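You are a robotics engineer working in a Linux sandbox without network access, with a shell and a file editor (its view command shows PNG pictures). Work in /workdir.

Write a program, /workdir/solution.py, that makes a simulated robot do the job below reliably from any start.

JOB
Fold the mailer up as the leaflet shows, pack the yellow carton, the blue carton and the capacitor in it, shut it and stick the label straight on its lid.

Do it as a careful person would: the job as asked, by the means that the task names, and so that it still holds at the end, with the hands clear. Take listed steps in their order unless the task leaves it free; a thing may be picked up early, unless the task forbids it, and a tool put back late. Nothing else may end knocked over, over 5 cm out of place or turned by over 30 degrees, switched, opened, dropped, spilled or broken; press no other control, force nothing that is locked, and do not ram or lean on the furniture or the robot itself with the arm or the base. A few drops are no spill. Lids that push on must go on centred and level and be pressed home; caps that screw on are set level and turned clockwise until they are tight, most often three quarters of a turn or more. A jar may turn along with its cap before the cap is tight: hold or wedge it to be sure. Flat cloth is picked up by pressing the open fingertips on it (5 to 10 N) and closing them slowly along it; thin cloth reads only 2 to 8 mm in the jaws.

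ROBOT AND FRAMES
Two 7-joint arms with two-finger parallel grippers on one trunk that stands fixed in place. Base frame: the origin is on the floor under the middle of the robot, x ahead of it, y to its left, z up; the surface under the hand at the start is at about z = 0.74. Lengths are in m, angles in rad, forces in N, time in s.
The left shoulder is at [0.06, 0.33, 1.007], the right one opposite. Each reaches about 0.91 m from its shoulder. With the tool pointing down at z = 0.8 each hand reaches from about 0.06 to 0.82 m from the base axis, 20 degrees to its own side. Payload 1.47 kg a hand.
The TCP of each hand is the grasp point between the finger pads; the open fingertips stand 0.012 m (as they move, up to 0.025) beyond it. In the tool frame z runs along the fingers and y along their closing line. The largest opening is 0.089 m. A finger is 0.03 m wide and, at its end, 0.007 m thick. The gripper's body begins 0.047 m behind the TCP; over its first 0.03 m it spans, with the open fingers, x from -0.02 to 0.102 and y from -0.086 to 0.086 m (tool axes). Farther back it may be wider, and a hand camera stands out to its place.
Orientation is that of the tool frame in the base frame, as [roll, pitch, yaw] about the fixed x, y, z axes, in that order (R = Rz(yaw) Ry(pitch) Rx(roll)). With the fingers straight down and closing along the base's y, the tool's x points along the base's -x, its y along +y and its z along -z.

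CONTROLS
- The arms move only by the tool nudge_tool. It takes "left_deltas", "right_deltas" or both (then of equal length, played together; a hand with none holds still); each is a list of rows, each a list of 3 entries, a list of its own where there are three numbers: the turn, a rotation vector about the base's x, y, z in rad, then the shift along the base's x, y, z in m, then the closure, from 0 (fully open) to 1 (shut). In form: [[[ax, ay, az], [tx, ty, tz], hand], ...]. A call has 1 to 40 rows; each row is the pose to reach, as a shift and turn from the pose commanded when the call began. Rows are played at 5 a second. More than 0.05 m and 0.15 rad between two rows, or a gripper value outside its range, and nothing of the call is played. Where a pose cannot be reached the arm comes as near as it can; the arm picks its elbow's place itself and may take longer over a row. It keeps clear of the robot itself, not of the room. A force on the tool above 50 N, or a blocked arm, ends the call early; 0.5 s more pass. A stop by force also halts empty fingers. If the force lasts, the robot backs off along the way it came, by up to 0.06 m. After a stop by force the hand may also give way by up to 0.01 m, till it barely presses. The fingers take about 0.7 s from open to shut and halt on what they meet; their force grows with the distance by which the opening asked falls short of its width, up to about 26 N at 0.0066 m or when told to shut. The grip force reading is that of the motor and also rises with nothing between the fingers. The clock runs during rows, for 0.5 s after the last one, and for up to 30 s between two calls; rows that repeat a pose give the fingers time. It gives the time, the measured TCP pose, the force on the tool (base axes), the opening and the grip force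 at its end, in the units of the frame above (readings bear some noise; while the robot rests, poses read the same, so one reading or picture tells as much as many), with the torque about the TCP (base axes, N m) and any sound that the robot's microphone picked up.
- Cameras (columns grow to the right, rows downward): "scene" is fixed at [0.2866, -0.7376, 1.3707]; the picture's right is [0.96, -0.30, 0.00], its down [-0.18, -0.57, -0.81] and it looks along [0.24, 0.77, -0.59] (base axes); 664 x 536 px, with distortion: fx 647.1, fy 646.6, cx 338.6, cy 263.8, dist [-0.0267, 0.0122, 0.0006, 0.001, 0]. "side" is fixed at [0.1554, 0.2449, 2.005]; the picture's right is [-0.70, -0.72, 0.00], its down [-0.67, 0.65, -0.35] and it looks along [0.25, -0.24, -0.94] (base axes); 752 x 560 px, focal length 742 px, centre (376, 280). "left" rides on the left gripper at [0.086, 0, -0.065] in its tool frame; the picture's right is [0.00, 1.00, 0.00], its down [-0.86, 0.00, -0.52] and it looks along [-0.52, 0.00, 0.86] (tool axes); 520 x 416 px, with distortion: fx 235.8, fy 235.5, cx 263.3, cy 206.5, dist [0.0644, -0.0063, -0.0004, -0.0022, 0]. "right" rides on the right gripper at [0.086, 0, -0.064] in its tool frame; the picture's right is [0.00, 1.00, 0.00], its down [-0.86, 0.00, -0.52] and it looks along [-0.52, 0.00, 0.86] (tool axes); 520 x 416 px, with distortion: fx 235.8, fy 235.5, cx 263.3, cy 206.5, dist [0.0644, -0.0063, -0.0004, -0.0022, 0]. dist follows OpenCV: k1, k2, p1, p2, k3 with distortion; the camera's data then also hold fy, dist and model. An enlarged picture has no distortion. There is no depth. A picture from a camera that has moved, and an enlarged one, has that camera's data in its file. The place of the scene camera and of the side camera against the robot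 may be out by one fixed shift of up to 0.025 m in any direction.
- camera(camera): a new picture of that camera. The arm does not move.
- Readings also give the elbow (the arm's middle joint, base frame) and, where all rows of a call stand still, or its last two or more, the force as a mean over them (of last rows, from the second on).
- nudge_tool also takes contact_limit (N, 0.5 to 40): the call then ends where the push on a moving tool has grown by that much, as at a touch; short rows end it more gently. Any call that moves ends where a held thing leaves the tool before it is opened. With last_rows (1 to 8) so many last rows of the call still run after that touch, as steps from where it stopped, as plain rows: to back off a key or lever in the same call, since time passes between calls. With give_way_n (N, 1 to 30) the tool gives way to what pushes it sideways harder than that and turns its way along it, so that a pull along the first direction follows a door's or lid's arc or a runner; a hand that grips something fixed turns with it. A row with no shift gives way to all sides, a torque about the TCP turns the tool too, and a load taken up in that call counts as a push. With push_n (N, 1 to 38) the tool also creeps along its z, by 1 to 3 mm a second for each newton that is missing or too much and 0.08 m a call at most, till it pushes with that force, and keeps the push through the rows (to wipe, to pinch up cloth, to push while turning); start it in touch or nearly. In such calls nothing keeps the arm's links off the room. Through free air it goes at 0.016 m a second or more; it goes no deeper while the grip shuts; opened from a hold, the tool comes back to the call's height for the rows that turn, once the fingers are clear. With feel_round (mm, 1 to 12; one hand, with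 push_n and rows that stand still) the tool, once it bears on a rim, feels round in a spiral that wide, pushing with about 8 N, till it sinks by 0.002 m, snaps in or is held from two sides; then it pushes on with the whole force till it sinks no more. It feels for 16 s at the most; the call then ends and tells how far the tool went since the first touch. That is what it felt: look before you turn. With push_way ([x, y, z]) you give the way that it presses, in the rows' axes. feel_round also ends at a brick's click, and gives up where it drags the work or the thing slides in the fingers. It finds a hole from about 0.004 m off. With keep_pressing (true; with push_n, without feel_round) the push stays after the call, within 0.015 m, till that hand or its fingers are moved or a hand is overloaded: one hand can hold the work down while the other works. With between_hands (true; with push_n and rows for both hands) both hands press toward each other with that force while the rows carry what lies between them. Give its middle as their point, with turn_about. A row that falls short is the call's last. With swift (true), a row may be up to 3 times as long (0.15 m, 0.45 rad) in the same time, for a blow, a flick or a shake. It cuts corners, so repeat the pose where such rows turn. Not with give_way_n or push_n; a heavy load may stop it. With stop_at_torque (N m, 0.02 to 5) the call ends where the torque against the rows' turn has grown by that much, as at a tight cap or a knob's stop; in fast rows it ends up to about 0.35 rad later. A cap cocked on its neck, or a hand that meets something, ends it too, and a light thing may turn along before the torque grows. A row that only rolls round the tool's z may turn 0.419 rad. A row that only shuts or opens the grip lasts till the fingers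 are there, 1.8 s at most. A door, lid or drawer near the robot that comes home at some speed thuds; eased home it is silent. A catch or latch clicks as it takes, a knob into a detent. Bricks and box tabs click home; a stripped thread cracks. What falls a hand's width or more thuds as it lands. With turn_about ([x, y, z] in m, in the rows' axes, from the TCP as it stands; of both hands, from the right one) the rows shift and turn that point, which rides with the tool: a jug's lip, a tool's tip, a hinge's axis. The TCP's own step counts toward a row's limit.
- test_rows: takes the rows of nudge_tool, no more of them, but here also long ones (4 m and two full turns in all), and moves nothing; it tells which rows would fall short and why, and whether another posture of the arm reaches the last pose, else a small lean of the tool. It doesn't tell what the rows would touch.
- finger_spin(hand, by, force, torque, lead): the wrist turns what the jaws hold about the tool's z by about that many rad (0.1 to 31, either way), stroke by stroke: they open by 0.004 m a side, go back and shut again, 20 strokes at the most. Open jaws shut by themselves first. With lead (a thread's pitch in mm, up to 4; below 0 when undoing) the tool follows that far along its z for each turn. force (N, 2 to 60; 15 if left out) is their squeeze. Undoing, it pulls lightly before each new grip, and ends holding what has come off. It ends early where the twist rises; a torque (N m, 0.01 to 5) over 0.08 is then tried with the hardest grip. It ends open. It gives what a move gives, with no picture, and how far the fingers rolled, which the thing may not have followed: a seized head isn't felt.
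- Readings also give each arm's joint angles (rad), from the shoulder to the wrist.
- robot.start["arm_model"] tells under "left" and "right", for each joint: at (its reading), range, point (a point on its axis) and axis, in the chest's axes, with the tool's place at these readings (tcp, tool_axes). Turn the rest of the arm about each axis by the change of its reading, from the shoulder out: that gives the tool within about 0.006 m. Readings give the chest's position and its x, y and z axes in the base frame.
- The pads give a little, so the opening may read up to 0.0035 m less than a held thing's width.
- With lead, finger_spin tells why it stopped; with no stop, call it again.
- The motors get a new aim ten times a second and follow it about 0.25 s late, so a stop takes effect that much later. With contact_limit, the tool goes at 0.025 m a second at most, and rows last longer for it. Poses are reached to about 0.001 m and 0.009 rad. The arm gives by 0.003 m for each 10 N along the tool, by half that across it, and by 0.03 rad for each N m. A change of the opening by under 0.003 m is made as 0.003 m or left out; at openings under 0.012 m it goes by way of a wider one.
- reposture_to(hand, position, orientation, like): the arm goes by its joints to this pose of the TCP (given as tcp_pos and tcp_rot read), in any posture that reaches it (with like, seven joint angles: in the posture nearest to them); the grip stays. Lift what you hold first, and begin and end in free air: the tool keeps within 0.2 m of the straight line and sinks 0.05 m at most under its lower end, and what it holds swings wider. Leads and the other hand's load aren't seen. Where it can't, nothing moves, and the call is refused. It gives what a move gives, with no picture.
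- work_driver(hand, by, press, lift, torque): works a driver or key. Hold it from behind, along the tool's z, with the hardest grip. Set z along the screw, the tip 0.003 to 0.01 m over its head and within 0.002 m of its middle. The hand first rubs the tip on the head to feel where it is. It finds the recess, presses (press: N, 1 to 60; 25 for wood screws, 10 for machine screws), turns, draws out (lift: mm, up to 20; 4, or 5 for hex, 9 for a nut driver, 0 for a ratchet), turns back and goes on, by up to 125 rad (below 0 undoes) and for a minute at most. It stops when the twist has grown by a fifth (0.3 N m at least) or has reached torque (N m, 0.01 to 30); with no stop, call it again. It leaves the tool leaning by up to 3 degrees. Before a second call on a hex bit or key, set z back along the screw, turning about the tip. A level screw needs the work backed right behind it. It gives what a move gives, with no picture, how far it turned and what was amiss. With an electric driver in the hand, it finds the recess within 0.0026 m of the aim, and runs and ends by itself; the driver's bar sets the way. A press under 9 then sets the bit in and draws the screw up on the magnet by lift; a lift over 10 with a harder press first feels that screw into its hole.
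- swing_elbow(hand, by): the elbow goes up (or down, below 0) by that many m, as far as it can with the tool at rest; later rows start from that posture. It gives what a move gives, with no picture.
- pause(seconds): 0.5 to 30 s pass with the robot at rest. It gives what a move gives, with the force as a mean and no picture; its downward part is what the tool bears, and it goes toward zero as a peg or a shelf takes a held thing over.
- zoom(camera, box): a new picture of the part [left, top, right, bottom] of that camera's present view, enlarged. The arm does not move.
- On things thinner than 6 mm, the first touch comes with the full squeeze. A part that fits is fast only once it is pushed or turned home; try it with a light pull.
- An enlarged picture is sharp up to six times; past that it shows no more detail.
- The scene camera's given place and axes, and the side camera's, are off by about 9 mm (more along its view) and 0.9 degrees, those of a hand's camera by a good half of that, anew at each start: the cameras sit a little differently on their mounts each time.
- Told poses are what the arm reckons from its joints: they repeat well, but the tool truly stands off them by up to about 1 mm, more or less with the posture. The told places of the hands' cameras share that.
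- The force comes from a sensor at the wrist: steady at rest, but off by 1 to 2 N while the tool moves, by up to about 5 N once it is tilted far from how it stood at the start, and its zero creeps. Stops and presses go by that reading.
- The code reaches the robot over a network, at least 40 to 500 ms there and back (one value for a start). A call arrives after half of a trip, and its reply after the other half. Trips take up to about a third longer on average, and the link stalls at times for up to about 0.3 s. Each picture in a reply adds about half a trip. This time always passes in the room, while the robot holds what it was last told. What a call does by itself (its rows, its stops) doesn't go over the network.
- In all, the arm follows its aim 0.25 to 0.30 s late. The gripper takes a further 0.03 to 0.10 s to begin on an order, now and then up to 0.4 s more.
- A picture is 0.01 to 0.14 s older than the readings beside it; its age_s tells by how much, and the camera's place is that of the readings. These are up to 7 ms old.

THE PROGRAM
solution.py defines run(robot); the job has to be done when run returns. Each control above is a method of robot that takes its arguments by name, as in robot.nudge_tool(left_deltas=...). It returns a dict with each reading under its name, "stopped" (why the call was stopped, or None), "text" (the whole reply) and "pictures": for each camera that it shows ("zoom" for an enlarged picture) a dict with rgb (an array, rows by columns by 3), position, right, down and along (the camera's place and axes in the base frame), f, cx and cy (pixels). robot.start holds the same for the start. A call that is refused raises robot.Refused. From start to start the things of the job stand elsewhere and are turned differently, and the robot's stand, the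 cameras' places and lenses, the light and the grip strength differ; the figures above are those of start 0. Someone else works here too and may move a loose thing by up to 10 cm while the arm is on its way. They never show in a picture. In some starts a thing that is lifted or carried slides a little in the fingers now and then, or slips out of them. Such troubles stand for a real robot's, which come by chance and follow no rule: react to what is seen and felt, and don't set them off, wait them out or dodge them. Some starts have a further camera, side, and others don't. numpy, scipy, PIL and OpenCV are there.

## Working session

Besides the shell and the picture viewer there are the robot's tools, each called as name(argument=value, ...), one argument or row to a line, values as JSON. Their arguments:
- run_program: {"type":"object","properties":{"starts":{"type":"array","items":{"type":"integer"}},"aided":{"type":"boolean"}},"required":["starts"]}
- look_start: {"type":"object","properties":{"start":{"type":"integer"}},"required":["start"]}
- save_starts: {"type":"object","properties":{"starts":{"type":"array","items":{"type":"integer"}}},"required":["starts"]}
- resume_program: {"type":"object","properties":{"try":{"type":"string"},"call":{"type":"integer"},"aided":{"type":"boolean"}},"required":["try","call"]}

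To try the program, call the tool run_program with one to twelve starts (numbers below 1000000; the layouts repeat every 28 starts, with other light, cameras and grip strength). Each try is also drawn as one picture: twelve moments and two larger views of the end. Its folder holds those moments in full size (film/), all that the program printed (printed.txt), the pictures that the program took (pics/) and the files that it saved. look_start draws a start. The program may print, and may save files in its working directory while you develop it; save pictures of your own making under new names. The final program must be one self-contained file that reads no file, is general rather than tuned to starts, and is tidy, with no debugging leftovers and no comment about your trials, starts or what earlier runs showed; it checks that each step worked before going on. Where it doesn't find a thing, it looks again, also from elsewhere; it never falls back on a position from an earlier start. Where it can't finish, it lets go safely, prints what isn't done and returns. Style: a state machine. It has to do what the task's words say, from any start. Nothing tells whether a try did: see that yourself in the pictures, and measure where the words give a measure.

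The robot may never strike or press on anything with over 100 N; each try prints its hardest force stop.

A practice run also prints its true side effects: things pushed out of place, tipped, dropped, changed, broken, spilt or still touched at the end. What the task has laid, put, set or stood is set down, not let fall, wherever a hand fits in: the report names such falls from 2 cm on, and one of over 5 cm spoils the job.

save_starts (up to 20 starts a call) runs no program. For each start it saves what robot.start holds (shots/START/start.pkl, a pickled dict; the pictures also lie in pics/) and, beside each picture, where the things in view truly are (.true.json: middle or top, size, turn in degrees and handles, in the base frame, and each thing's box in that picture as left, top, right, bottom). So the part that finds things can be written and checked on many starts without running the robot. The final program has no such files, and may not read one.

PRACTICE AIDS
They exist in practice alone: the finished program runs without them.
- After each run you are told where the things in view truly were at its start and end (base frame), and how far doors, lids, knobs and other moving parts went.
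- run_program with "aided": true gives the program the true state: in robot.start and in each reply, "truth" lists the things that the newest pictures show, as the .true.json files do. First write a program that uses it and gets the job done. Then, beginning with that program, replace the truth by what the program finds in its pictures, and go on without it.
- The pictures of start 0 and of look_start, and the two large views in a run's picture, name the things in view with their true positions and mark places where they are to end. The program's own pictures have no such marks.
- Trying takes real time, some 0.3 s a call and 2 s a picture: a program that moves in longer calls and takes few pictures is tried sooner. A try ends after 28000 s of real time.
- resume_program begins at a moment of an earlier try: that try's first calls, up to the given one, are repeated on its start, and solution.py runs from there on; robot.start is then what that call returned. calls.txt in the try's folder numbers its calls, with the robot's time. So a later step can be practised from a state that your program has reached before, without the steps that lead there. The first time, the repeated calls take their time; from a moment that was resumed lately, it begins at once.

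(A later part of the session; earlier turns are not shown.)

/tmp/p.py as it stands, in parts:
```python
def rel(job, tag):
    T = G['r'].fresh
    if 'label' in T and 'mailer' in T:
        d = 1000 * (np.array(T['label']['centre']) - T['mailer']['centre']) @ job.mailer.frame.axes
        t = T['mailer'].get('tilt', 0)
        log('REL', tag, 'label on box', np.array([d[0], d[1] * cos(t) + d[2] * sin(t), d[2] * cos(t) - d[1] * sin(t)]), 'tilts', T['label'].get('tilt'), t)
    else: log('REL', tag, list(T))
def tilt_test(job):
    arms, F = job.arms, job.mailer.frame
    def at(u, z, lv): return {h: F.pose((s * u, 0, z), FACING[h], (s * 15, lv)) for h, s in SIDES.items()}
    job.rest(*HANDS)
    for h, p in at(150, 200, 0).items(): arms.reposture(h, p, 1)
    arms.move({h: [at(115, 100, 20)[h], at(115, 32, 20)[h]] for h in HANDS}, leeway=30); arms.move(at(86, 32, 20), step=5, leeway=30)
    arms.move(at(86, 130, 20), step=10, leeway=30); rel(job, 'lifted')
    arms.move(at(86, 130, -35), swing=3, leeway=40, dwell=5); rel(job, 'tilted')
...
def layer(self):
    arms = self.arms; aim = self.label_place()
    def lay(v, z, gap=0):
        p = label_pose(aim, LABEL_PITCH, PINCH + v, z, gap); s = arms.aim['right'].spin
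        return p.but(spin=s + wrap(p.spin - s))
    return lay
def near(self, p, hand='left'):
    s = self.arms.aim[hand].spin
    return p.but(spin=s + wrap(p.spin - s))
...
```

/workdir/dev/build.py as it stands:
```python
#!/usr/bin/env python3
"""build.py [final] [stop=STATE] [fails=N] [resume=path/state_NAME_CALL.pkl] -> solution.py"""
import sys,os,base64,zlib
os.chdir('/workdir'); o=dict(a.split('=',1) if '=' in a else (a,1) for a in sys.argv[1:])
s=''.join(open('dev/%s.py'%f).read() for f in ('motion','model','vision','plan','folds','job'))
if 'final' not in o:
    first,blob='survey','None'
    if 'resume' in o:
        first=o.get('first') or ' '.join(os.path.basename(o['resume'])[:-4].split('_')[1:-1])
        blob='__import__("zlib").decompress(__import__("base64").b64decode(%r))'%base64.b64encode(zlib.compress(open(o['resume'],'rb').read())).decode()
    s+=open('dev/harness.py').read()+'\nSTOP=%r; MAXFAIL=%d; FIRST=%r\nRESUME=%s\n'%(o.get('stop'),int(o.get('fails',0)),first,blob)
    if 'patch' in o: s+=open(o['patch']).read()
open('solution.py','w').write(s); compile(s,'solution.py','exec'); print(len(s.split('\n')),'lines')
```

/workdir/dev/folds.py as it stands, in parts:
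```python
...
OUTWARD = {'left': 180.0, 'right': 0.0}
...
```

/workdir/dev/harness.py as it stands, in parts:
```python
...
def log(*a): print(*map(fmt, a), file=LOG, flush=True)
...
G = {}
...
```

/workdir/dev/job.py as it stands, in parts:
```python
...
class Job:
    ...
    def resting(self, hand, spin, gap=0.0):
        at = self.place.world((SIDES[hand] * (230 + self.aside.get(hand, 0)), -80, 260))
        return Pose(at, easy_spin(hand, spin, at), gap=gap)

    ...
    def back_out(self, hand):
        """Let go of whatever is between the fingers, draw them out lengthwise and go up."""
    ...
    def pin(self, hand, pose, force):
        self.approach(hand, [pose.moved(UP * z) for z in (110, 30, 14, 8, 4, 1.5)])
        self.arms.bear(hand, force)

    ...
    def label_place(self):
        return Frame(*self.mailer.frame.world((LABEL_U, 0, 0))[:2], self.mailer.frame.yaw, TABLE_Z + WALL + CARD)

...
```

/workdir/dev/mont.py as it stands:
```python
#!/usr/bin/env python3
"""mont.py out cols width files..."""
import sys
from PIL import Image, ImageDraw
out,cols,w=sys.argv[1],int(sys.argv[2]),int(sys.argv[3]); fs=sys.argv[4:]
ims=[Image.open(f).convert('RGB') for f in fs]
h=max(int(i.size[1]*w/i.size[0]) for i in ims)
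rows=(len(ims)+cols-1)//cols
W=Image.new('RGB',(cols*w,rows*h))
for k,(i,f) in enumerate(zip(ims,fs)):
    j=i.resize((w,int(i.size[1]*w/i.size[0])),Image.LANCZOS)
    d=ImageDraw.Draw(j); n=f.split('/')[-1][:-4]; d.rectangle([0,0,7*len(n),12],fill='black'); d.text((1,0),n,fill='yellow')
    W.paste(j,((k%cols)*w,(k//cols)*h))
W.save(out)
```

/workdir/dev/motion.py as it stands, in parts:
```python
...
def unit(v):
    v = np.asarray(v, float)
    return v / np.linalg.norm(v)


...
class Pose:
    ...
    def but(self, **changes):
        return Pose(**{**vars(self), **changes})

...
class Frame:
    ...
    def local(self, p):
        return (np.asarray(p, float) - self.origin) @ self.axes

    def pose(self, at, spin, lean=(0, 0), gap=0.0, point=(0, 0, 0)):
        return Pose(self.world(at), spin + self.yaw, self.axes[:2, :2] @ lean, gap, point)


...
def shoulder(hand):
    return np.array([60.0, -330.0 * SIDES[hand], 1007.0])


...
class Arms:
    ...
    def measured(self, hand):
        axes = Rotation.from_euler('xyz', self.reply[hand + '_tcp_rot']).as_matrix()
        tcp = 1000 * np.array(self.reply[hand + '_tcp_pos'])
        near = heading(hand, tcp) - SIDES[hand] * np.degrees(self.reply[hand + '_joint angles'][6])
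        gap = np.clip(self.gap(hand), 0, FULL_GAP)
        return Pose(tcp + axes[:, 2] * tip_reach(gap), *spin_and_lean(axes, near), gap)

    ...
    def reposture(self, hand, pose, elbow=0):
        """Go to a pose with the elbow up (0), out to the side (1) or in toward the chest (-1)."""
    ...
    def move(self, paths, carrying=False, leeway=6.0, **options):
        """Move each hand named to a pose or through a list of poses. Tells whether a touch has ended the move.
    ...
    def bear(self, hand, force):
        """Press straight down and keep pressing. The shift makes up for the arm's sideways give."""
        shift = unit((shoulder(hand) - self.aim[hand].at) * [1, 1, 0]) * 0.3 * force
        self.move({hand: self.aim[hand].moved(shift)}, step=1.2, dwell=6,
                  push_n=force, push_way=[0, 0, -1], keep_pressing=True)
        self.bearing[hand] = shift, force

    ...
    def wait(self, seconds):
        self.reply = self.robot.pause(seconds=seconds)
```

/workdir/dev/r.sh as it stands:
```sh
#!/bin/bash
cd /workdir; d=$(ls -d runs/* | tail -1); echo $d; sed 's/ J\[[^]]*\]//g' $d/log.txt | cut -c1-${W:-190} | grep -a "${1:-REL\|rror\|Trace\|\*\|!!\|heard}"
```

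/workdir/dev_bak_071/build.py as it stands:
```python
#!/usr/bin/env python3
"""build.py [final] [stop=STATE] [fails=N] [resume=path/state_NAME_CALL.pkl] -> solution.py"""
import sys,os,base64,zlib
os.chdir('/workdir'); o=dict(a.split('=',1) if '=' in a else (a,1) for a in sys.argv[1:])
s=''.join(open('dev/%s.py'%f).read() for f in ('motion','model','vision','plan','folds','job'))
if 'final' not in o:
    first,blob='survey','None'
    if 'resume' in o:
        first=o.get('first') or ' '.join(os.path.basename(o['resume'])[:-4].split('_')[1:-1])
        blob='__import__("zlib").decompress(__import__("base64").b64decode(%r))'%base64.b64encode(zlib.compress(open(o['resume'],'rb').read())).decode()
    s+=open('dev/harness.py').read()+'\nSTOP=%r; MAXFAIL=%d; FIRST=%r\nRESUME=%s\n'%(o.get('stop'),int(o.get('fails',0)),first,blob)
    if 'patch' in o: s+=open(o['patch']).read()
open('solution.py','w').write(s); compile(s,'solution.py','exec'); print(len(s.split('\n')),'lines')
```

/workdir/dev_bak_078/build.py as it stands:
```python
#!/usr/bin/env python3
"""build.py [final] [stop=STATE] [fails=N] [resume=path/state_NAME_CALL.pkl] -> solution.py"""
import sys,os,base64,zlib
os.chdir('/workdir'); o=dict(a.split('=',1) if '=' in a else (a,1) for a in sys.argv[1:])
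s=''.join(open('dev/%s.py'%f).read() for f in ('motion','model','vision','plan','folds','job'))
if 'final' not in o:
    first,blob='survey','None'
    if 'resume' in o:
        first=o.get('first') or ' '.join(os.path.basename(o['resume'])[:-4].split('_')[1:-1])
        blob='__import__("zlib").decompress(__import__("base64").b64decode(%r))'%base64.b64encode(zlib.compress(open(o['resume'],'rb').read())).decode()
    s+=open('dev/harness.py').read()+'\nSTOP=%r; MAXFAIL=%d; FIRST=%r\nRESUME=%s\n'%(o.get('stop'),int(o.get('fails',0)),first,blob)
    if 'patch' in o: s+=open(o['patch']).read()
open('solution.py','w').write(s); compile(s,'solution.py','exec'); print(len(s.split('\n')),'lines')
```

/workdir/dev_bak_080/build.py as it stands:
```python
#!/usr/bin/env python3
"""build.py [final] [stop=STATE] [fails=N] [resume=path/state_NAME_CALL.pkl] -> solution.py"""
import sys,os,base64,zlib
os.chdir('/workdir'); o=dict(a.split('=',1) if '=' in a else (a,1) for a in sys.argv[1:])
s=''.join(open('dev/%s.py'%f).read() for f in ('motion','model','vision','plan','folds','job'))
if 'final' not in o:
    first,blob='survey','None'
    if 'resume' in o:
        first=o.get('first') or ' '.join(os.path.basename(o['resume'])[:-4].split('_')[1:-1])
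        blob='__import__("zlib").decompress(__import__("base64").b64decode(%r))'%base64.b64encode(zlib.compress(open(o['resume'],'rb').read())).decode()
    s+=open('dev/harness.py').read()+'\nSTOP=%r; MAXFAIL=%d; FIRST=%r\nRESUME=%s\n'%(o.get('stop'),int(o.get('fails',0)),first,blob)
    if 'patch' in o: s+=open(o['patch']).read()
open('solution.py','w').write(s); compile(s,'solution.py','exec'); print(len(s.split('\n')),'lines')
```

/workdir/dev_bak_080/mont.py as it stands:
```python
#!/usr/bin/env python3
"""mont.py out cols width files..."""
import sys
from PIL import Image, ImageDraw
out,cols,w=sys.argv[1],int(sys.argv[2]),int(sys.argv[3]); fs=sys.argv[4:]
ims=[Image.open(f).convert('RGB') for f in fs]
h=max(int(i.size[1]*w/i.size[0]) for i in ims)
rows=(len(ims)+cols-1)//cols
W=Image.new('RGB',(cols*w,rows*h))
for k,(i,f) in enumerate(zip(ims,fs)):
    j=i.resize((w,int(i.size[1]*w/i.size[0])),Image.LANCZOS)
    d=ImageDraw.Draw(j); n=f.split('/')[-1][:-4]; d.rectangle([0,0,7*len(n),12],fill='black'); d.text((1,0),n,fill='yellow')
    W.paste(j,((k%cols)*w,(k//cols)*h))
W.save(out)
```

resume_program(
  try="runs/088_start179",
  call=481,
  aided=true,
)

```text
start 179: the program ran to its end; ended at 1192 s after 19 calls; force stops 0; side effects: sp box right side is still touched; sp box left side is still touched; picture: runs/100_start179/film.png
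truly, at the start (base frame, m): mailer middle [0.597, 0.13, 0.741], turned 152.0 degrees; yellow carton middle [0.561, 0.48, 0.749], turned 149.0 degrees; mailer inside top [0.595, 0.127, 0.743], turned 152.0 degrees; blue carton middle [0.691, 0.353, 0.748], turned 123.0 degrees; capacitor middle [0.52, 0.334, 0.749], turned 99.0 degrees; label middle [0.509, -0.194, 0.816], turned -112.0 degrees; mailer right lid wing middle [0.437, 0.034, 0.741], turned to 0.0 degrees (shut 90.0, open 0.0); mailer tuck flap middle [0.486, -0.078, 0.741], turned to -0.0 degrees (shut 90.0, open 0.0); mailer right front ear middle [0.542, 0.25, 0.741], turned to -0.0 degrees (shut 90.0, open 0.0); mailer lid middle [0.521, -0.011, 0.741], turned to -0.0 degrees (shut 90.0, open 0.0); mailer right back ear middle [0.467, 0.109, 0.741], turned to 0.0 degrees (shut 90.0, open 0.0); mailer right inner wall middle [0.438, 0.215, 0.741], turned to -0.0 degrees (shut 90.0, open 0.0); mailer right wall top middle [0.466, 0.2, 0.741], turned to -0.0 degrees (shut 90.0, open 0.0); mailer back wall middle [0.559, 0.058, 0.741], turned to -0.0 degrees (shut 90.0, open 0.0); folded blue t-shirt middle [0.67, 0.733, 0.769], turned -89.0 degrees; folded blue t-shirt middle [0.666, 0.723, 0.749], turned -91.0 degrees
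truly, at the end (base frame, m): mailer middle [0.554, 0.227, 0.849], turned -85.0 degrees; mailer inside top [0.555, 0.227, 0.853], turned -85.0 degrees; blue carton middle [0.534, 0.178, 0.832], turned 2.0 degrees; label middle [0.499, 0.201, 0.869], turned -85.0 degrees; mailer right wall top middle [0.513, 0.141, 0.882], turned to 91.9 degrees (shut 90.0, open 0.0); mailer left wall top middle [0.499, 0.304, 0.886], turned to 91.2 degrees (shut 90.0, open 0.0); mailer left outer wall middle [0.522, 0.31, 0.869], turned to 90.5 degrees (shut 90.0, open 0.0); mailer right outer wall middle [0.537, 0.139, 0.864], turned to 90.5 degrees (shut 90.0, open 0.0); mailer left inner wall middle [0.523, 0.303, 0.869], turned to 88.1 degrees (shut 90.0, open 0.0); mailer right inner wall middle [0.536, 0.147, 0.865], turned to 87.4 degrees (shut 90.0, open 0.0); mailer right lid wing middle [0.532, 0.152, 0.869], turned to 94.6 degrees (shut 90.0, open 0.0); mailer left lid wing middle [0.52, 0.297, 0.873], turned to 93.9 degrees (shut 90.0, open 0.0); mailer right front ear middle [0.521, 0.142, 0.84], turned to 91.2 degrees (shut 90.0, open 0.0); mailer lid middle [0.508, 0.222, 0.883], turned to 91.4 degrees (shut 90.0, open 0.0); mailer back wall middle [0.56, 0.226, 0.908], turned to 91.1 degrees (shut 90.0, open 0.0); mailer tuck flap middle [0.502, 0.223, 0.827], turned to 88.2 degrees (shut 90.0, open 0.0)
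truly, parts that move: mailer right lid wing turns from 90 (shut) to 0 (open) degrees: 0 at the start, 0 to 94.6 on the way, 94.6 at the end; mailer tuck flap turns from 90 (shut) to 0 (open) degrees: -0 at the start, -0 to 88.4 on the way, 88.2 at the end; mailer right front ear turns from 90 (shut) to 0 (open) degrees: -0 at the start, -0 to 91.2 on the way, 91.2 at the end; mailer lid turns from 90 (shut) to 0 (open) degrees: -0 at the start, -0 to 91.5 on the way, 91.4 at the end; mailer right back ear turns from 90 (shut) to 0 (open) degrees: 0 at the start, 0 to 0 on the way, 0 at the end; mailer right inner wall turns from 90 (shut) to 0 (open) degrees: -0 at the start, -0 to 87.4 on the way, 87.4 at the end; mailer right wall top turns from 90 (shut) to 0 (open) degrees: -0 at the start, -0 to 92 on the way, 91.9 at the end; mailer back wall turns from 90 (shut) to 0 (open) degrees: -0 at the start, -0 to 91.2 on the way, 91.1 at the end
```

```bash
cd /workdir && W=700 dev/r.sh 'start\|REL\|force\|rror'
```

```text
runs/100_start179
start {'lid': 91.5, 'front': 89.3, 'tuck': 88.1, 'back': 91.2, 'right top': 92.0, 'right wing': 94.6, 'right inner': 87.3, 'right outer': 89.5, 'left wing': 94.0, 'left top': 91.4, 'left inner': 87.9, 'left outer': 89.5, 'left front ear': 89.4} {'name': 'label', 'centre': [0.525, 0.205, 0.8], 'size': [0.05, 0.068, 0.0], 'yaw': -87.0, 'tilt': 3, 'foot_top_z': [0.798, 0.802]} [20.5,18.4,61.6] [19,-49.9,75.9] 10.10
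{'left_force': [-1.2, -1.3, 7.2], 'left_torque': [0.2, -0.05, -0.03], 'left_grip_force': 22.0, 'right_force': [1.9, 1.0, 1.3], 'right_torque': [-0.1, 0.29, -0.12], 'right_grip_force': 0.0} ht_grip_force: 0.0 right_joint angles: [0.764, 0.808, 0.541, 1.761, -1.901, 1.285, 0.791] right_elbow: [0.2169, -0.142, 1.1771] right joints allow a turn about the tool's z of: [2.269, -3.84] chest position: [-0.0001, 0.0, 1.007] chest axes: [[1.0, 0.0, 0.0001], [0.0, 1.0, 0.0], [-0.0001, 0.0, 1.0]]
REL start label on box [20.9,-1.5,59] tilts 3 0
REL left alone label on box [20.9,-1.5,59] tilts 3 0
REL lifted label on box [21,0.6,59] tilts 3 1
REL tilted label on box [22.1,-17.1,57.6] tilts 56 54
```

```bash
cd /workdir && cat dev/patch_truth.py > /tmp/p.py; cat >> /tmp/p.py <<'E'
def body(self):
    arms = self.arms; aim = self.label_place(); lay = layer(self)
    arms.bearing['left'] = unit((shoulder('left') - arms.aim['left'].at) * [1, 1, 0]) * 2.1, 7
    z = G['r']._r.start; log({k: z[k] for k in z if 'force' in k or 'torque' in k}, z['text'][:300].replace('\n', ' '))
    G['r'].zoom(camera='left', box=[160, 200, 360, 360]); G['r'].zoom(camera='right', box=[160, 200, 360, 360]); rel(self, 'start')
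    arms.move({'right': lay(-2, 8.5, 10)}, dwell=3); rel(self, 'opened')
    arms.move({'right': lay(-30, 9.5, 10)}, step=3); rel(self, 'withdrawn')
    arms.move({'right': [lay(-34, 24, 10), lay(-100, 150)]}, step=20, leeway=40)
    self.back_out('left'); rel(self, 'left alone')
    arms.reposture('right', self.resting('right', aim.yaw + OUTWARD['right']))
    tilt_test(self)
E
python3 dev/build.py patch=/tmp/p.py
```

```text
2289 lines
```

resume_program(
  try="runs/088_start179",
  call=479,
  aided=true,
)

```text
start 179: the program ran to its end; ended at 1192 s after 21 calls; force stops 0; side effects: sp box right side is still touched; sp box left side is still touched; picture: runs/101_start179/film.png
truly, at the start (base frame, m): mailer middle [0.597, 0.13, 0.741], turned 152.0 degrees; yellow carton middle [0.561, 0.48, 0.749], turned 149.0 degrees; mailer inside top [0.595, 0.127, 0.743], turned 152.0 degrees; blue carton middle [0.691, 0.353, 0.748], turned 123.0 degrees; capacitor middle [0.52, 0.334, 0.749], turned 99.0 degrees; label middle [0.509, -0.194, 0.816], turned -112.0 degrees; mailer right lid wing middle [0.437, 0.034, 0.741], turned to 0.0 degrees (shut 90.0, open 0.0); mailer tuck flap middle [0.486, -0.078, 0.741], turned to -0.0 degrees (shut 90.0, open 0.0); mailer right front ear middle [0.542, 0.25, 0.741], turned to -0.0 degrees (shut 90.0, open 0.0); mailer lid middle [0.521, -0.011, 0.741], turned to -0.0 degrees (shut 90.0, open 0.0); mailer right back ear middle [0.467, 0.109, 0.741], turned to 0.0 degrees (shut 90.0, open 0.0); mailer right inner wall middle [0.438, 0.215, 0.741], turned to -0.0 degrees (shut 90.0, open 0.0); mailer right wall top middle [0.466, 0.2, 0.741], turned to -0.0 degrees (shut 90.0,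 open 0.0); mailer back wall middle [0.559, 0.058, 0.741], turned to -0.0 degrees (shut 90.0, open 0.0); folded blue t-shirt middle [0.67, 0.733, 0.769], turned -89.0 degrees; folded blue t-shirt middle [0.666, 0.723, 0.749], turned -91.0 degrees
truly, at the end (base frame, m): mailer inside top [0.555, 0.227, 0.854], turned -85.0 degrees; blue carton middle [0.534, 0.179, 0.833], turned 2.0 degrees; label middle [0.508, 0.201, 0.883], turned -85.0 degrees; mailer right wall top middle [0.514, 0.141, 0.882], turned to 91.9 degrees (shut 90.0, open 0.0); mailer left wall top middle [0.5, 0.304, 0.887], turned to 91.3 degrees (shut 90.0, open 0.0); mailer right outer wall middle [0.537, 0.139, 0.865], turned to 90.5 degrees (shut 90.0, open 0.0); mailer left outer wall middle [0.523, 0.31, 0.87], turned to 90.5 degrees (shut 90.0, open 0.0); mailer right inner wall middle [0.536, 0.146, 0.865], turned to 87.4 degrees (shut 90.0, open 0.0); mailer left inner wall middle [0.523, 0.303, 0.87], turned to 88.0 degrees (shut 90.0, open 0.0); mailer right lid wing middle [0.532, 0.152, 0.87], turned to 94.6 degrees (shut 90.0, open 0.0); mailer left lid wing middle [0.52, 0.297, 0.874], turned to 93.9 degrees (shut 90.0, open 0.0); mailer right front ear middle [0.521, 0.142, 0.841], turned to 91.2 degrees (shut 90.0, open 0.0); mailer lid middle [0.509, 0.222, 0.884], turned to 91.4 degrees (shut 90.0, open 0.0); mailer back wall middle [0.56, 0.226, 0.909], turned to 91.1 degrees (shut 90.0, open 0.0); mailer tuck flap middle [0.502, 0.223, 0.828], turned to 88.2 degrees (shut 90.0, open 0.0); mailer front wall middle [0.5, 0.223, 0.825], turned to 89.3 degrees (shut 90.0, open 0.0)
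truly, parts that move: mailer right lid wing turns from 90 (shut) to 0 (open) degrees: 0 at the start, 0 to 94.6 on the way, 94.6 at the end; mailer tuck flap turns from 90 (shut) to 0 (open) degrees: -0 at the start, -0 to 88.4 on the way, 88.2 at the end; mailer right front ear turns from 90 (shut) to 0 (open) degrees: -0 at the start, -0 to 91.2 on the way, 91.2 at the end; mailer lid turns from 90 (shut) to 0 (open) degrees: -0 at the start, -0 to 91.5 on the way, 91.4 at the end; mailer right back ear turns from 90 (shut) to 0 (open) degrees: 0 at the start, 0 to 0 on the way, 0 at the end; mailer right inner wall turns from 90 (shut) to 0 (open) degrees: -0 at the start, -0 to 87.4 on the way, 87.4 at the end; mailer right wall top turns from 90 (shut) to 0 (open) degrees: -0 at the start, -0 to 92 on the way, 91.9 at the end; mailer back wall turns from 90 (shut) to 0 (open) degrees: -0 at the start, -0 to 91.2 on the way, 91.1 at the end
```

```bash
cd /workdir && W=700 dev/r.sh 'start\|REL\|force\|rror\|body'; ls runs/101*/pics runs/100*/pics
```

```text
runs/101_start179
start {'lid': 91.5, 'front': 89.3, 'tuck': 88.1, 'back': 91.2, 'right top': 92.0, 'right wing': 94.6, 'right inner': 87.3, 'right outer': 89.5, 'left wing': 94.0, 'left top': 91.4, 'left inner': 87.9, 'left front ear': 89.4, 'left outer': 89.5} {'name': 'label', 'centre': [0.526, 0.205, 0.803], 'size': [0.05, 0.068, 0.0], 'yaw': -87.0, 'tilt': 13, 'foot_top_z': [0.795, 0.811]} [20.5,18.6,61.6] [19.9,-21.7,70.6] 0.40
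{'left_force': [-0.7, -1.0, 6.8], 'left_mean force': [-0.65, -1.13, 6.42], 'left_torque': [0.18, -0.05, 0.01], 'left_grip_force': 21.9, 'right_force': [2.4, 0.8, 1.2], 'right_mean force': [2.42, 0.74, 1.25], 'right_torque': [-0.04, 0.3, -0.08], 'right_grip_force': 23.4} time: 1147.1 left_tcp_pos: [0.5449, 0.2068, 0.826] left_tcp_rot: [3.137, -0.001, 1.619] left_force: [-0.7, -1.0, 6.8] left_mean force: [-0.65, -1.13, 6.42] left_still pressing with: 7 left_torque: [0.18, -0.05, 0.01] left_finger_gap: 0.0 left_grip_force: 21.9 left_joint angles: [1.112, 0.466, -0.915
REL start label on box [21,-0.5,62] tilts 13 0
  . 7 t1150 body l [20.5,18.3,61.6] [1.2,-1.5,7.2] g0.0 r [20,-22.7,75] [-0.9,2.3,1.2] g10.1 | lid=92 F=89 tuck=88 B=91 Rtop=92 Rw=95 Rin=87 Rout=90 Lw=94 Ltop=91 Lin=88 Lfe=89 Lout=90 
REL opened label on box [20.9,-1.5,61] tilts 11 0
  . 8 t1153 body l [20.5,18.3,61.6] [1.2,-1.3,7.2] g0.0 r [20.4,-50.2,76.1] [-0.7,2.1,1.3] g10.1 | 
REL withdrawn label on box [20.9,-1.5,59] tilts 3 0
  . 9 t1156 body l [20.5,18.3,61.6] [1.3,-1.4,7.3] g0.0 r [19.9,-122.5,211.8] [-0.8,1.9,1.2] g0.0 | 
REL left alone label on box [20.9,-1.5,59] tilts 3 0
REL lifted label on box [21,0.6,59] tilts 3 1
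REL tilted label on box [22.7,-1.3,58] tilts 56 54
runs/100_start179/pics:
542_left.json
542_left.png
543_right.json
543_right.png
544_scene.json
544_scene.png
545_left.json
545_left.png
546_zoom.json
546_zoom.png
547_zoom.json
547_zoom.png

runs/101_start179/pics:
539_left.json
539_left.png
540_right.json
540_right.png
541_scene.json
541_scene.png
542_left.json
542_left.png
543_zoom.json
543_zoom.png
544_zoom.json
544_zoom.png
```

```bash
cd /workdir; cat dev/patch_truth.py > /tmp/p.py; cat >> /tmp/p.py <<'E'
def body(self):
    arms = self.arms; aim = self.label_place(); lay = layer(self)
    arms.aim['right'] = arms.measured('right').but(gap=10); arms.bearing['left'] = unit((shoulder('left') - arms.aim['left'].at) * [1, 1, 0]) * 2.1, 7
    z = G['r']._r.start; log({k: z[k] for k in z if 'force' in k or 'torque' in k}, z['stopped'])
    G['r'].zoom(camera='left', box=[160, 200, 360, 360]); G['r'].zoom(camera='right', box=[160, 200, 360, 360]); rel(self, 'start')
    for v in (-5, -8, -11, -14, -17, -20, -30):
        arms.move({'right': lay(v, 9, 10)}, step=3); rel(self, 'withdrawn %d' % v)
    arms.move({'right': [lay(-34, 24, 10), lay(-100, 150)]}, step=20, leeway=40)
    self.back_out('left'); rel(self, 'left alone')
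    arms.reposture('right', self.resting('right', aim.yaw + OUTWARD['right']))
    tilt_test(self)
E
python3 dev/build.py patch=/tmp/p.py; python3 dev/mont.py v/m.png 2 700 runs/101*/pics/543_zoom.png runs/101*/pics/544_zoom.png runs/100*/pics/546_zoom.png runs/100*/pics/547_zoom.png
```

```text
2289 lines
```

resume_program(
  try="runs/088_start179",
  call=480,
  aided=true,
)

```text
start 179: the program ran to its end; ended at 1197 s after 26 calls; force stops 0; side effects: sp box right side is still touched; sp box left side is still touched; picture: runs/102_start179/film.png
truly, at the start (base frame, m): mailer middle [0.597, 0.13, 0.741], turned 152.0 degrees; yellow carton middle [0.561, 0.48, 0.749], turned 149.0 degrees; mailer inside top [0.595, 0.127, 0.743], turned 152.0 degrees; blue carton middle [0.691, 0.353, 0.748], turned 123.0 degrees; capacitor middle [0.52, 0.334, 0.749], turned 99.0 degrees; label middle [0.509, -0.194, 0.816], turned -112.0 degrees; mailer right lid wing middle [0.437, 0.034, 0.741], turned to 0.0 degrees (shut 90.0, open 0.0); mailer tuck flap middle [0.486, -0.078, 0.741], turned to -0.0 degrees (shut 90.0, open 0.0); mailer right front ear middle [0.542, 0.25, 0.741], turned to -0.0 degrees (shut 90.0, open 0.0); mailer lid middle [0.521, -0.011, 0.741], turned to -0.0 degrees (shut 90.0, open 0.0); mailer right back ear middle [0.467, 0.109, 0.741], turned to 0.0 degrees (shut 90.0, open 0.0); mailer right inner wall middle [0.438, 0.215, 0.741], turned to -0.0 degrees (shut 90.0, open 0.0); mailer right wall top middle [0.466, 0.2, 0.741], turned to -0.0 degrees (shut 90.0, open 0.0); mailer back wall middle [0.559, 0.058, 0.741], turned to -0.0 degrees (shut 90.0, open 0.0); folded blue t-shirt middle [0.67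, 0.733, 0.769], turned -89.0 degrees; folded blue t-shirt middle [0.666, 0.723, 0.749], turned -91.0 degrees
truly, at the end (base frame, m): mailer inside top [0.554, 0.227, 0.854], turned -86.0 degrees; blue carton middle [0.533, 0.177, 0.831], turned 1.0 degrees; label middle [0.507, 0.202, 0.882], turned -86.0 degrees; mailer right wall top middle [0.512, 0.14, 0.881], turned to 91.9 degrees (shut 90.0, open 0.0); mailer left wall top middle [0.499, 0.303, 0.887], turned to 91.3 degrees (shut 90.0, open 0.0); mailer right outer wall middle [0.536, 0.139, 0.863], turned to 90.5 degrees (shut 90.0, open 0.0); mailer left outer wall middle [0.523, 0.31, 0.87], turned to 90.5 degrees (shut 90.0, open 0.0); mailer right inner wall middle [0.535, 0.146, 0.864], turned to 87.4 degrees (shut 90.0, open 0.0); mailer left inner wall middle [0.523, 0.302, 0.87], turned to 88.0 degrees (shut 90.0, open 0.0); mailer right lid wing middle [0.531, 0.151, 0.868], turned to 94.2 degrees (shut 90.0, open 0.0); mailer left lid wing middle [0.52, 0.297, 0.874], turned to 93.9 degrees (shut 90.0, open 0.0); mailer right front ear middle [0.519, 0.143, 0.839], turned to 91.2 degrees (shut 90.0, open 0.0); mailer lid middle [0.508, 0.222, 0.883], turned to 91.4 degrees (shut 90.0, open 0.0); mailer back wall middle [0.559, 0.225, 0.908], turned to 91.1 degrees (shut 90.0, open 0.0); mailer tuck flap middle [0.501, 0.224, 0.827], turned to 88.2 degrees (shut 90.0, open 0.0); mailer front wall middle [0.499, 0.224, 0.825], turned to 89.3 degrees (shut 90.0, open 0.0)
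truly, parts that move: mailer right lid wing turns from 90 (shut) to 0 (open) degrees: 0 at the start, 0 to 94.6 on the way, 94.2 at the end; mailer tuck flap turns from 90 (shut) to 0 (open) degrees: -0 at the start, -0 to 88.4 on the way, 88.2 at the end; mailer right front ear turns from 90 (shut) to 0 (open) degrees: -0 at the start, -0 to 91.2 on the way, 91.2 at the end; mailer lid turns from 90 (shut) to 0 (open) degrees: -0 at the start, -0 to 91.5 on the way, 91.4 at the end; mailer right back ear turns from 90 (shut) to 0 (open) degrees: 0 at the start, 0 to 0 on the way, 0 at the end; mailer right inner wall turns from 90 (shut) to 0 (open) degrees: -0 at the start, -0 to 87.4 on the way, 87.4 at the end; mailer right wall top turns from 90 (shut) to 0 (open) degrees: -0 at the start, -0 to 92 on the way, 91.9 at the end; mailer back wall turns from 90 (shut) to 0 (open) degrees: -0 at the start, -0 to 91.2 on the way, 91.1 at the end
```

```bash
cd /workdir && W=500 dev/r.sh 'start\|REL\|force\|rror\|body'; ls runs/102*/pics
```

```text
runs/102_start179
start {'lid': 91.5, 'front': 89.3, 'tuck': 88.1, 'back': 91.2, 'right top': 92.0, 'right wing': 94.6, 'right inner': 87.3, 'right outer': 89.5, 'left wing': 94.0, 'left top': 91.4, 'left inner': 87.9, 'left front ear': 89.4, 'left outer': 89.5} {'name': 'label', 'centre': [0.525, 0.205, 0.802], 'size': [0.05, 0.068, 0.0], 'yaw': -87.0, 'tilt': 10, 'foot_top_z': [0.796, 0.809]} [20.5,18.3,61.6] [19.6,-22.4,74.5] 10.10
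{'left_force': [-1.3, -1.3, 7.1], 'left_mean force': [-1.42, -1.28, 7.3], 'left_torque': [0.2, -0.04, -0.01], 'left_grip_force': 21.9, 'right_force': [1.9, 0.9, 1.4], 'right_mean force': [2.42, 1.07, 1.11], 'right_torque': [-0.08, 0.3, -0.09], 'right_grip_force': 0.0} None
REL start label on box [20.9,-1.5,61] tilts 10 0
  . 7 t1152 body l [20.5,18.3,61.6] [1.1,-1.3,7.3] g0.0 r [20.1,-24.8,76.1] [-0.8,2.4,1.2] g10.1 | lid=92 F=89 tuck=88 B=91 Rtop=92 Rw=95 Rin=87 Rout=90 Lw=94 Ltop=91 Lin=88 Lfe=89 Lout=90 
REL withdrawn -5 label on box [21,-0.5,61] tilts 11 0
  . 8 t1153 body l [20.5,18.4,61.6] [1.1,-1.3,7.1] g0.0 r [20.4,-28,76.1] [-0.5,2,1.4] g10.1 | 
REL withdrawn -8 label on box [20.9,-1.5,61] tilts 8 0
  . 9 t1154 body l [20.5,18.4,61.6] [1.2,-1.5,7.1] g0.0 r [19.7,-30.9,76.3] [-0.7,2.3,1.3] g10.1 | 
REL withdrawn -11 label on box [20.9,-1.5,59] tilts 3 0
  . 10 t1155 body l [20.5,18.4,61.6] [1.2,-1.4,7.1] g0.0 r [19.8,-34.1,76.2] [-0.7,2.1,1.3] g10.1 | 
REL withdrawn -14 label on box [20.9,-1.5,59] tilts 3 0
  . 11 t1156 body l [20.5,18.4,61.6] [1.4,-1.3,7.3] g0.0 r [20.5,-37.2,75.5] [-0.9,1.9,1.5] g10.1 | 
REL withdrawn -17 label on box [20.9,-1.5,59] tilts 3 0
  . 12 t1157 body l [20.5,18.4,61.6] [1.3,-1.3,7.1] g0.0 r [20.3,-39.6,76] [-0.6,2,0.9] g10.1 | 
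REL withdrawn -20 label on box [20.9,-1.5,59] tilts 3 0
  . 13 t1159 body l [20.5,18.4,61.6] [1.2,-1.2,7.2] g0.0 r [20.1,-49.9,76.2] [-0.7,1.7,1.3] g10.1 | 
REL withdrawn -30 label on box [20.9,-1.5,59] tilts 3 0
  . 14 t1162 body l [20.5,18.4,61.6] [1,-1.4,7.3] g0.0 r [20.2,-121.8,211.7] [-0.8,1.9,1.2] g0.0 | 
REL left alone label on box [20.9,-1.5,59] tilts 3 0
REL lifted label on box [20.9,-0.4,59] tilts 3 1
REL tilted label on box [21.7,-1.3,57.9] tilts 56 54
541_left.json
541_left.png
542_right.json
542_right.png
543_scene.json
543_scene.png
544_left.json
544_left.png
545_zoom.json
545_zoom.png
546_zoom.json
546_zoom.png
```

View /workdir/v/m.png

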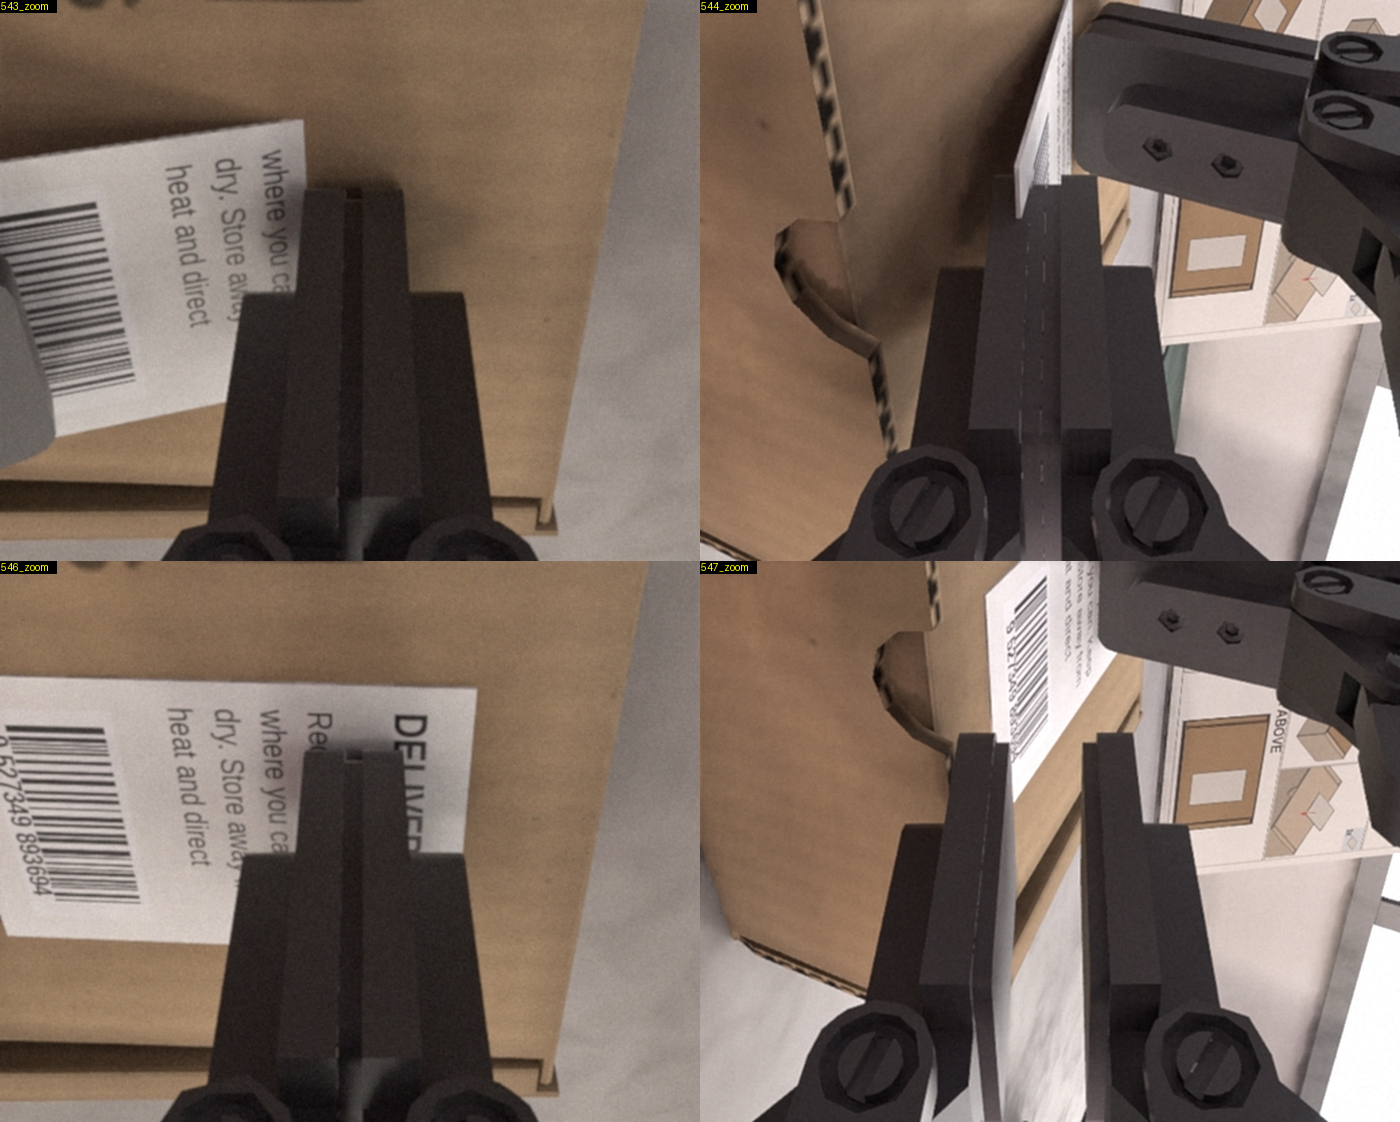

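```bash
cd /workdir; cat dev/patch_truth.py > /tmp/p.py; cat >> /tmp/p.py <<'E'
def body(self):
    arms = self.arms; F = self.label_place()
    def at(u, v, z): return near(self, F.pose((u, v, z), OUTWARD['left']))
    def show(tag):
        t = G['r'].fresh; rel(self, tag + ' yaw %.0f' % (t['label']['yaw'] - F.yaw))
    arms.move({'left': [at(0, 0, 30), at(0, 0, 4)]})
    for z in (-2, -3):
        arms.move({'left': at(0, 0, z)}, step=2, dwell=3); show('down')
        arms.move({'left': at(0, 10, z + .5)}, step=2, dwell=3); show('dragged')
        arms.move({'left': [at(0, 10, 6), at(0, 0, 6)]}, step=6); show('up')
    t = G['r'].fresh['label']; c = F.local(1000 * np.array(t['centre']))
    arms.move({'left': [at(c[0], c[1], 6), at(c[0], c[1], -2.5), at(0, 0, -3.2), at(0, 0, 4)]}, step=2, dwell=3); show('back')
    arms.move({'left': at(0, 0, 1)}); arms.bear('left', 10); arms.wait(2); self.back_out('left'); show('pressed')
    tilt_test(self)
E
python3 dev/build.py patch=/tmp/p.py
```

```text
2292 lines
```

resume_program(
  try="runs/088_start179",
  call=495,
  aided=true,
)

```text
start 179: the program ran to its end; ended at 1239 s after 26 calls; force stops 0; side effects: sp box right side is still touched; sp box left side is still touched; picture: runs/103_start179/film.png
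truly, at the start (base frame, m): mailer middle [0.597, 0.13, 0.741], turned 152.0 degrees; yellow carton middle [0.561, 0.48, 0.749], turned 149.0 degrees; mailer inside top [0.595, 0.127, 0.743], turned 152.0 degrees; blue carton middle [0.691, 0.353, 0.748], turned 123.0 degrees; capacitor middle [0.52, 0.334, 0.749], turned 99.0 degrees; label middle [0.509, -0.194, 0.816], turned -112.0 degrees; mailer right lid wing middle [0.437, 0.034, 0.741], turned to 0.0 degrees (shut 90.0, open 0.0); mailer tuck flap middle [0.486, -0.078, 0.741], turned to -0.0 degrees (shut 90.0, open 0.0); mailer right front ear middle [0.542, 0.25, 0.741], turned to -0.0 degrees (shut 90.0, open 0.0); mailer lid middle [0.521, -0.011, 0.741], turned to -0.0 degrees (shut 90.0, open 0.0); mailer right back ear middle [0.467, 0.109, 0.741], turned to 0.0 degrees (shut 90.0, open 0.0); mailer right inner wall middle [0.438, 0.215, 0.741], turned to -0.0 degrees (shut 90.0, open 0.0); mailer right wall top middle [0.466, 0.2, 0.741], turned to -0.0 degrees (shut 90.0, open 0.0); mailer back wall middle [0.559, 0.058, 0.741], turned to -0.0 degrees (shut 90.0, open 0.0); folded blue t-shirt middle [0.67, 0.733, 0.769], turned -89.0 degrees; folded blue t-shirt middle [0.666, 0.723, 0.749], turned -91.0 degrees
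truly, at the end (base frame, m): mailer middle [0.556, 0.227, 0.853], turned -85.0 degrees; mailer inside top [0.557, 0.227, 0.858], turned -85.0 degrees; blue carton middle [0.536, 0.178, 0.837], turned 3.0 degrees; label middle [0.502, 0.201, 0.874], turned -85.0 degrees; mailer right wall top middle [0.516, 0.141, 0.887], turned to 91.7 degrees (shut 90.0, open 0.0); mailer left wall top middle [0.502, 0.304, 0.891], turned to 91.2 degrees (shut 90.0, open 0.0); mailer right outer wall middle [0.54, 0.14, 0.869], turned to 90.5 degrees (shut 90.0, open 0.0); mailer left outer wall middle [0.525, 0.31, 0.874], turned to 90.5 degrees (shut 90.0, open 0.0); mailer right inner wall middle [0.539, 0.147, 0.869], turned to 87.5 degrees (shut 90.0, open 0.0); mailer left inner wall middle [0.526, 0.303, 0.874], turned to 88.1 degrees (shut 90.0, open 0.0); mailer right lid wing middle [0.535, 0.152, 0.874], turned to 94.5 degrees (shut 90.0, open 0.0); mailer left lid wing middle [0.522, 0.297, 0.878], turned to 93.9 degrees (shut 90.0, open 0.0); mailer right front ear middle [0.523, 0.142, 0.845], turned to 91.2 degrees (shut 90.0, open 0.0); mailer lid middle [0.511, 0.223, 0.888], turned to 91.4 degrees (shut 90.0, open 0.0); mailer back wall middle [0.563, 0.226, 0.912], turned to 91.1 degrees (shut 90.0, open 0.0); mailer tuck flap middle [0.504, 0.223, 0.832], turned to 88.2 degrees (shut 90.0, open 0.0)
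truly, parts that move: mailer right lid wing turns from 90 (shut) to 0 (open) degrees: 0 at the start, 0 to 94.6 on the way, 94.5 at the end; mailer tuck flap turns from 90 (shut) to 0 (open) degrees: -0 at the start, -0 to 88.2 on the way, 88.2 at the end; mailer right front ear turns from 90 (shut) to 0 (open) degrees: -0 at the start, -0 to 91.2 on the way, 91.2 at the end; mailer lid turns from 90 (shut) to 0 (open) degrees: -0 at the start, -0 to 91.5 on the way, 91.4 at the end; mailer right back ear turns from 90 (shut) to 0 (open) degrees: 0 at the start, 0 to 0 on the way, 0 at the end; mailer right inner wall turns from 90 (shut) to 0 (open) degrees: -0 at the start, -0 to 87.5 on the way, 87.5 at the end; mailer right wall top turns from 90 (shut) to 0 (open) degrees: -0 at the start, -0 to 92 on the way, 91.7 at the end; mailer back wall turns from 90 (shut) to 0 (open) degrees: -0 at the start, -0 to 91.2 on the way, 91.1 at the end
```

```bash
cd /workdir && W=130 dev/r.sh 'REL\|force\|rror\|body'
```

```text
runs/103_start179
  . 5 t1182 body l [20.3,0.2,65.9] [1.7,-0.6,1.5] g0.0 | lid=92 Rtop=92 Rw=95 tuck=88 B=91 F=89 Rin=87 Rout=90 Ltop=91 Lw=94 Lin=8
  . 6 t1184 body l [20.1,0.2,60.7] [0.8,-1.2,4.1] g0.0 | 
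REL down yaw -1 label on box [21,-0.5,59] tilts 3 0
  . 7 t1187 body l [20.7,9.7,60.8] [1.2,-1.9,4.9] g0.0 | M [1.1,1.9,-0] 
REL dragged yaw -1 label on box [20.1,0.6,59] tilts 3 0
  . 8 t1188 body l [20.5,0.1,67.6] [1.1,-0.3,1.5] g0.0 | M [1.1,1.9,-0] 
REL up yaw -1 label on box [20.1,0.6,59] tilts 3 0
  . 9 t1191 body l [20.7,0.5,60.5] [1.1,-1,4.4] g0.0 | M [1.1,1.9,-0] 
REL down yaw -1 label on box [20.1,0.6,59] tilts 3 0
  . 10 t1193 body l [21,10.4,60.8] [0.7,-1.6,5.1] g0.0 | M [1.3,4.9,-0] 
REL dragged yaw -1 label on box [20.1,0.6,59] tilts 3 0
  . 11 t1195 body l [20.4,0.2,67.5] [1.3,-0.5,1.3] g0.0 | M [1.3,4.9,-0] 
REL up yaw -1 label on box [20.1,0.6,59] tilts 3 0
  . 12 t1199 body l [20.2,0.1,65.9] [1.2,-0.3,1.6] g0.0 | M [1.3,4.9,-0] 
REL back yaw -1 label on box [20.1,0.6,59] tilts 3 0
  . 13 t1200 body l [20.3,0.1,62.4] [1.5,-0.5,1.6] g0.0 | M [1.3,4.9,-0] 
REL pressed yaw -1 label on box [20.1,0.6,59] tilts 3 0
REL lifted label on box [21.1,1.5,58] tilts 3 1
REL tilted label on box [22.2,-16.7,57.1] tilts 56 53
```

```bash
cd /workdir; cat dev/patch_truth.py > /tmp/p.py; cat >> /tmp/p.py <<'E'
def body(self):
    arms = self.arms; aim = self.label_place(); lay = layer(self)
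    arms.bearing['left'] = unit((shoulder('left') - arms.aim['left'].at) * [1, 1, 0]) * 2.1, 7
    self.back_out('left'); rel(self, 'left off')
    for v, z in ((0, 12), (0, 16), (0, 22), (0, 30), (0, 45), (0, 60)):
        arms.move({'right': lay(v, z)}, step=3, dwell=2); rel(self, 'pull')
    arms.move({'right': lay(0, 9)}, step=6); rel(self, 'laid again')
    self.pin('left', self.label_place().pose((0, 20, 1), OUTWARD['left']), 7); rel(self, 'pinned')
    arms.move({'right': lay(-2, 8.5, 10)}, dwell=3); rel(self, 'opened')
    arms.move({'right': lay(-30, 9.5, 10)}, step=3); rel(self, 'withdrawn')
    arms.move({'right': [lay(-34, 24, 10), lay(-100, 150)]}, step=20, leeway=40)
    self.back_out('left'); rel(self, 'left alone')
    arms.reposture('right', self.resting('right', aim.yaw + OUTWARD['right']))
    tilt_test(self)
E
python3 dev/build.py patch=/tmp/p.py
```

```text
2292 lines
```

resume_program(
  try="runs/088_start179",
  call=479,
  aided=true,
)

```text
start 179: the program ran to its end; ended at 1218 s after 33 calls; force stops 0; side effects: sp box right side is still touched; sp box left side is still touched; picture: runs/104_start179/film.png
truly, at the start (base frame, m): mailer middle [0.597, 0.13, 0.741], turned 152.0 degrees; yellow carton middle [0.561, 0.48, 0.749], turned 149.0 degrees; mailer inside top [0.595, 0.127, 0.743], turned 152.0 degrees; blue carton middle [0.691, 0.353, 0.748], turned 123.0 degrees; capacitor middle [0.52, 0.334, 0.749], turned 99.0 degrees; label middle [0.509, -0.194, 0.816], turned -112.0 degrees; mailer right lid wing middle [0.437, 0.034, 0.741], turned to 0.0 degrees (shut 90.0, open 0.0); mailer tuck flap middle [0.486, -0.078, 0.741], turned to -0.0 degrees (shut 90.0, open 0.0); mailer right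 front ear middle [0.542, 0.25, 0.741], turned to -0.0 degrees (shut 90.0, open 0.0); mailer lid middle [0.521, -0.011, 0.741], turned to -0.0 degrees (shut 90.0, open 0.0); mailer right back ear middle [0.467, 0.109, 0.741], turned to 0.0 degrees (shut 90.0, open 0.0); mailer right inner wall middle [0.438, 0.215, 0.741], turned to -0.0 degrees (shut 90.0, open 0.0); mailer right wall top middle [0.466, 0.2, 0.741], turned to -0.0 degrees (shut 90.0, open 0.0); mailer back wall middle [0.559, 0.058, 0.741], turned to -0.0 degrees (shut 90.0, open 0.0); folded blue t-shirt middle [0.67, 0.733, 0.769], turned -89.0 degrees; folded blue t-shirt middle [0.666, 0.723, 0.749], turned -91.0 degrees
truly, at the end (base frame, m): mailer inside top [0.555, 0.227, 0.854], turned -86.0 degrees; blue carton middle [0.533, 0.178, 0.832], turned 2.0 degrees; label middle [0.507, 0.202, 0.883], turned -86.0 degrees; mailer right wall top middle [0.512, 0.141, 0.882], turned to 91.8 degrees (shut 90.0, open 0.0); mailer left wall top middle [0.5, 0.304, 0.886], turned to 91.1 degrees (shut 90.0, open 0.0); mailer right outer wall middle [0.536, 0.139, 0.865], turned to 90.5 degrees (shut 90.0, open 0.0); mailer left outer wall middle [0.523, 0.31, 0.869], turned to 90.5 degrees (shut 90.0, open 0.0); mailer right inner wall middle [0.535, 0.146, 0.865], turned to 87.5 degrees (shut 90.0, open 0.0); mailer left inner wall middle [0.523, 0.303, 0.869], turned to 88.2 degrees (shut 90.0, open 0.0); mailer right lid wing middle [0.531, 0.152, 0.87], turned to 94.6 degrees (shut 90.0, open 0.0); mailer left lid wing middle [0.52, 0.297, 0.873], turned to 93.9 degrees (shut 90.0, open 0.0); mailer right front ear middle [0.52, 0.142, 0.841], turned to 91.2 degrees (shut 90.0, open 0.0);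 mailer lid middle [0.508, 0.222, 0.883], turned to 91.4 degrees (shut 90.0, open 0.0); mailer back wall middle [0.56, 0.226, 0.908], turned to 91.1 degrees (shut 90.0, open 0.0); mailer tuck flap middle [0.502, 0.223, 0.827], turned to 88.2 degrees (shut 90.0, open 0.0); mailer front wall middle [0.5, 0.223, 0.825], turned to 89.3 degrees (shut 90.0, open 0.0)
truly, parts that move: mailer right lid wing turns from 90 (shut) to 0 (open) degrees: 0 at the start, 0 to 94.6 on the way, 94.6 at the end; mailer tuck flap turns from 90 (shut) to 0 (open) degrees: -0 at the start, -0 to 88.4 on the way, 88.2 at the end; mailer right front ear turns from 90 (shut) to 0 (open) degrees: -0 at the start, -0 to 91.2 on the way, 91.2 at the end; mailer lid turns from 90 (shut) to 0 (open) degrees: -0 at the start, -0 to 91.5 on the way, 91.4 at the end; mailer right back ear turns from 90 (shut) to 0 (open) degrees: 0 at the start, 0 to 0 on the way, 0 at the end; mailer right inner wall turns from 90 (shut) to 0 (open) degrees: -0 at the start, -0 to 87.5 on the way, 87.5 at the end; mailer right wall top turns from 90 (shut) to 0 (open) degrees: -0 at the start, -0 to 92 on the way, 91.8 at the end; mailer back wall turns from 90 (shut) to 0 (open) degrees: -0 at the start, -0 to 91.2 on the way, 91.1 at the end
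```

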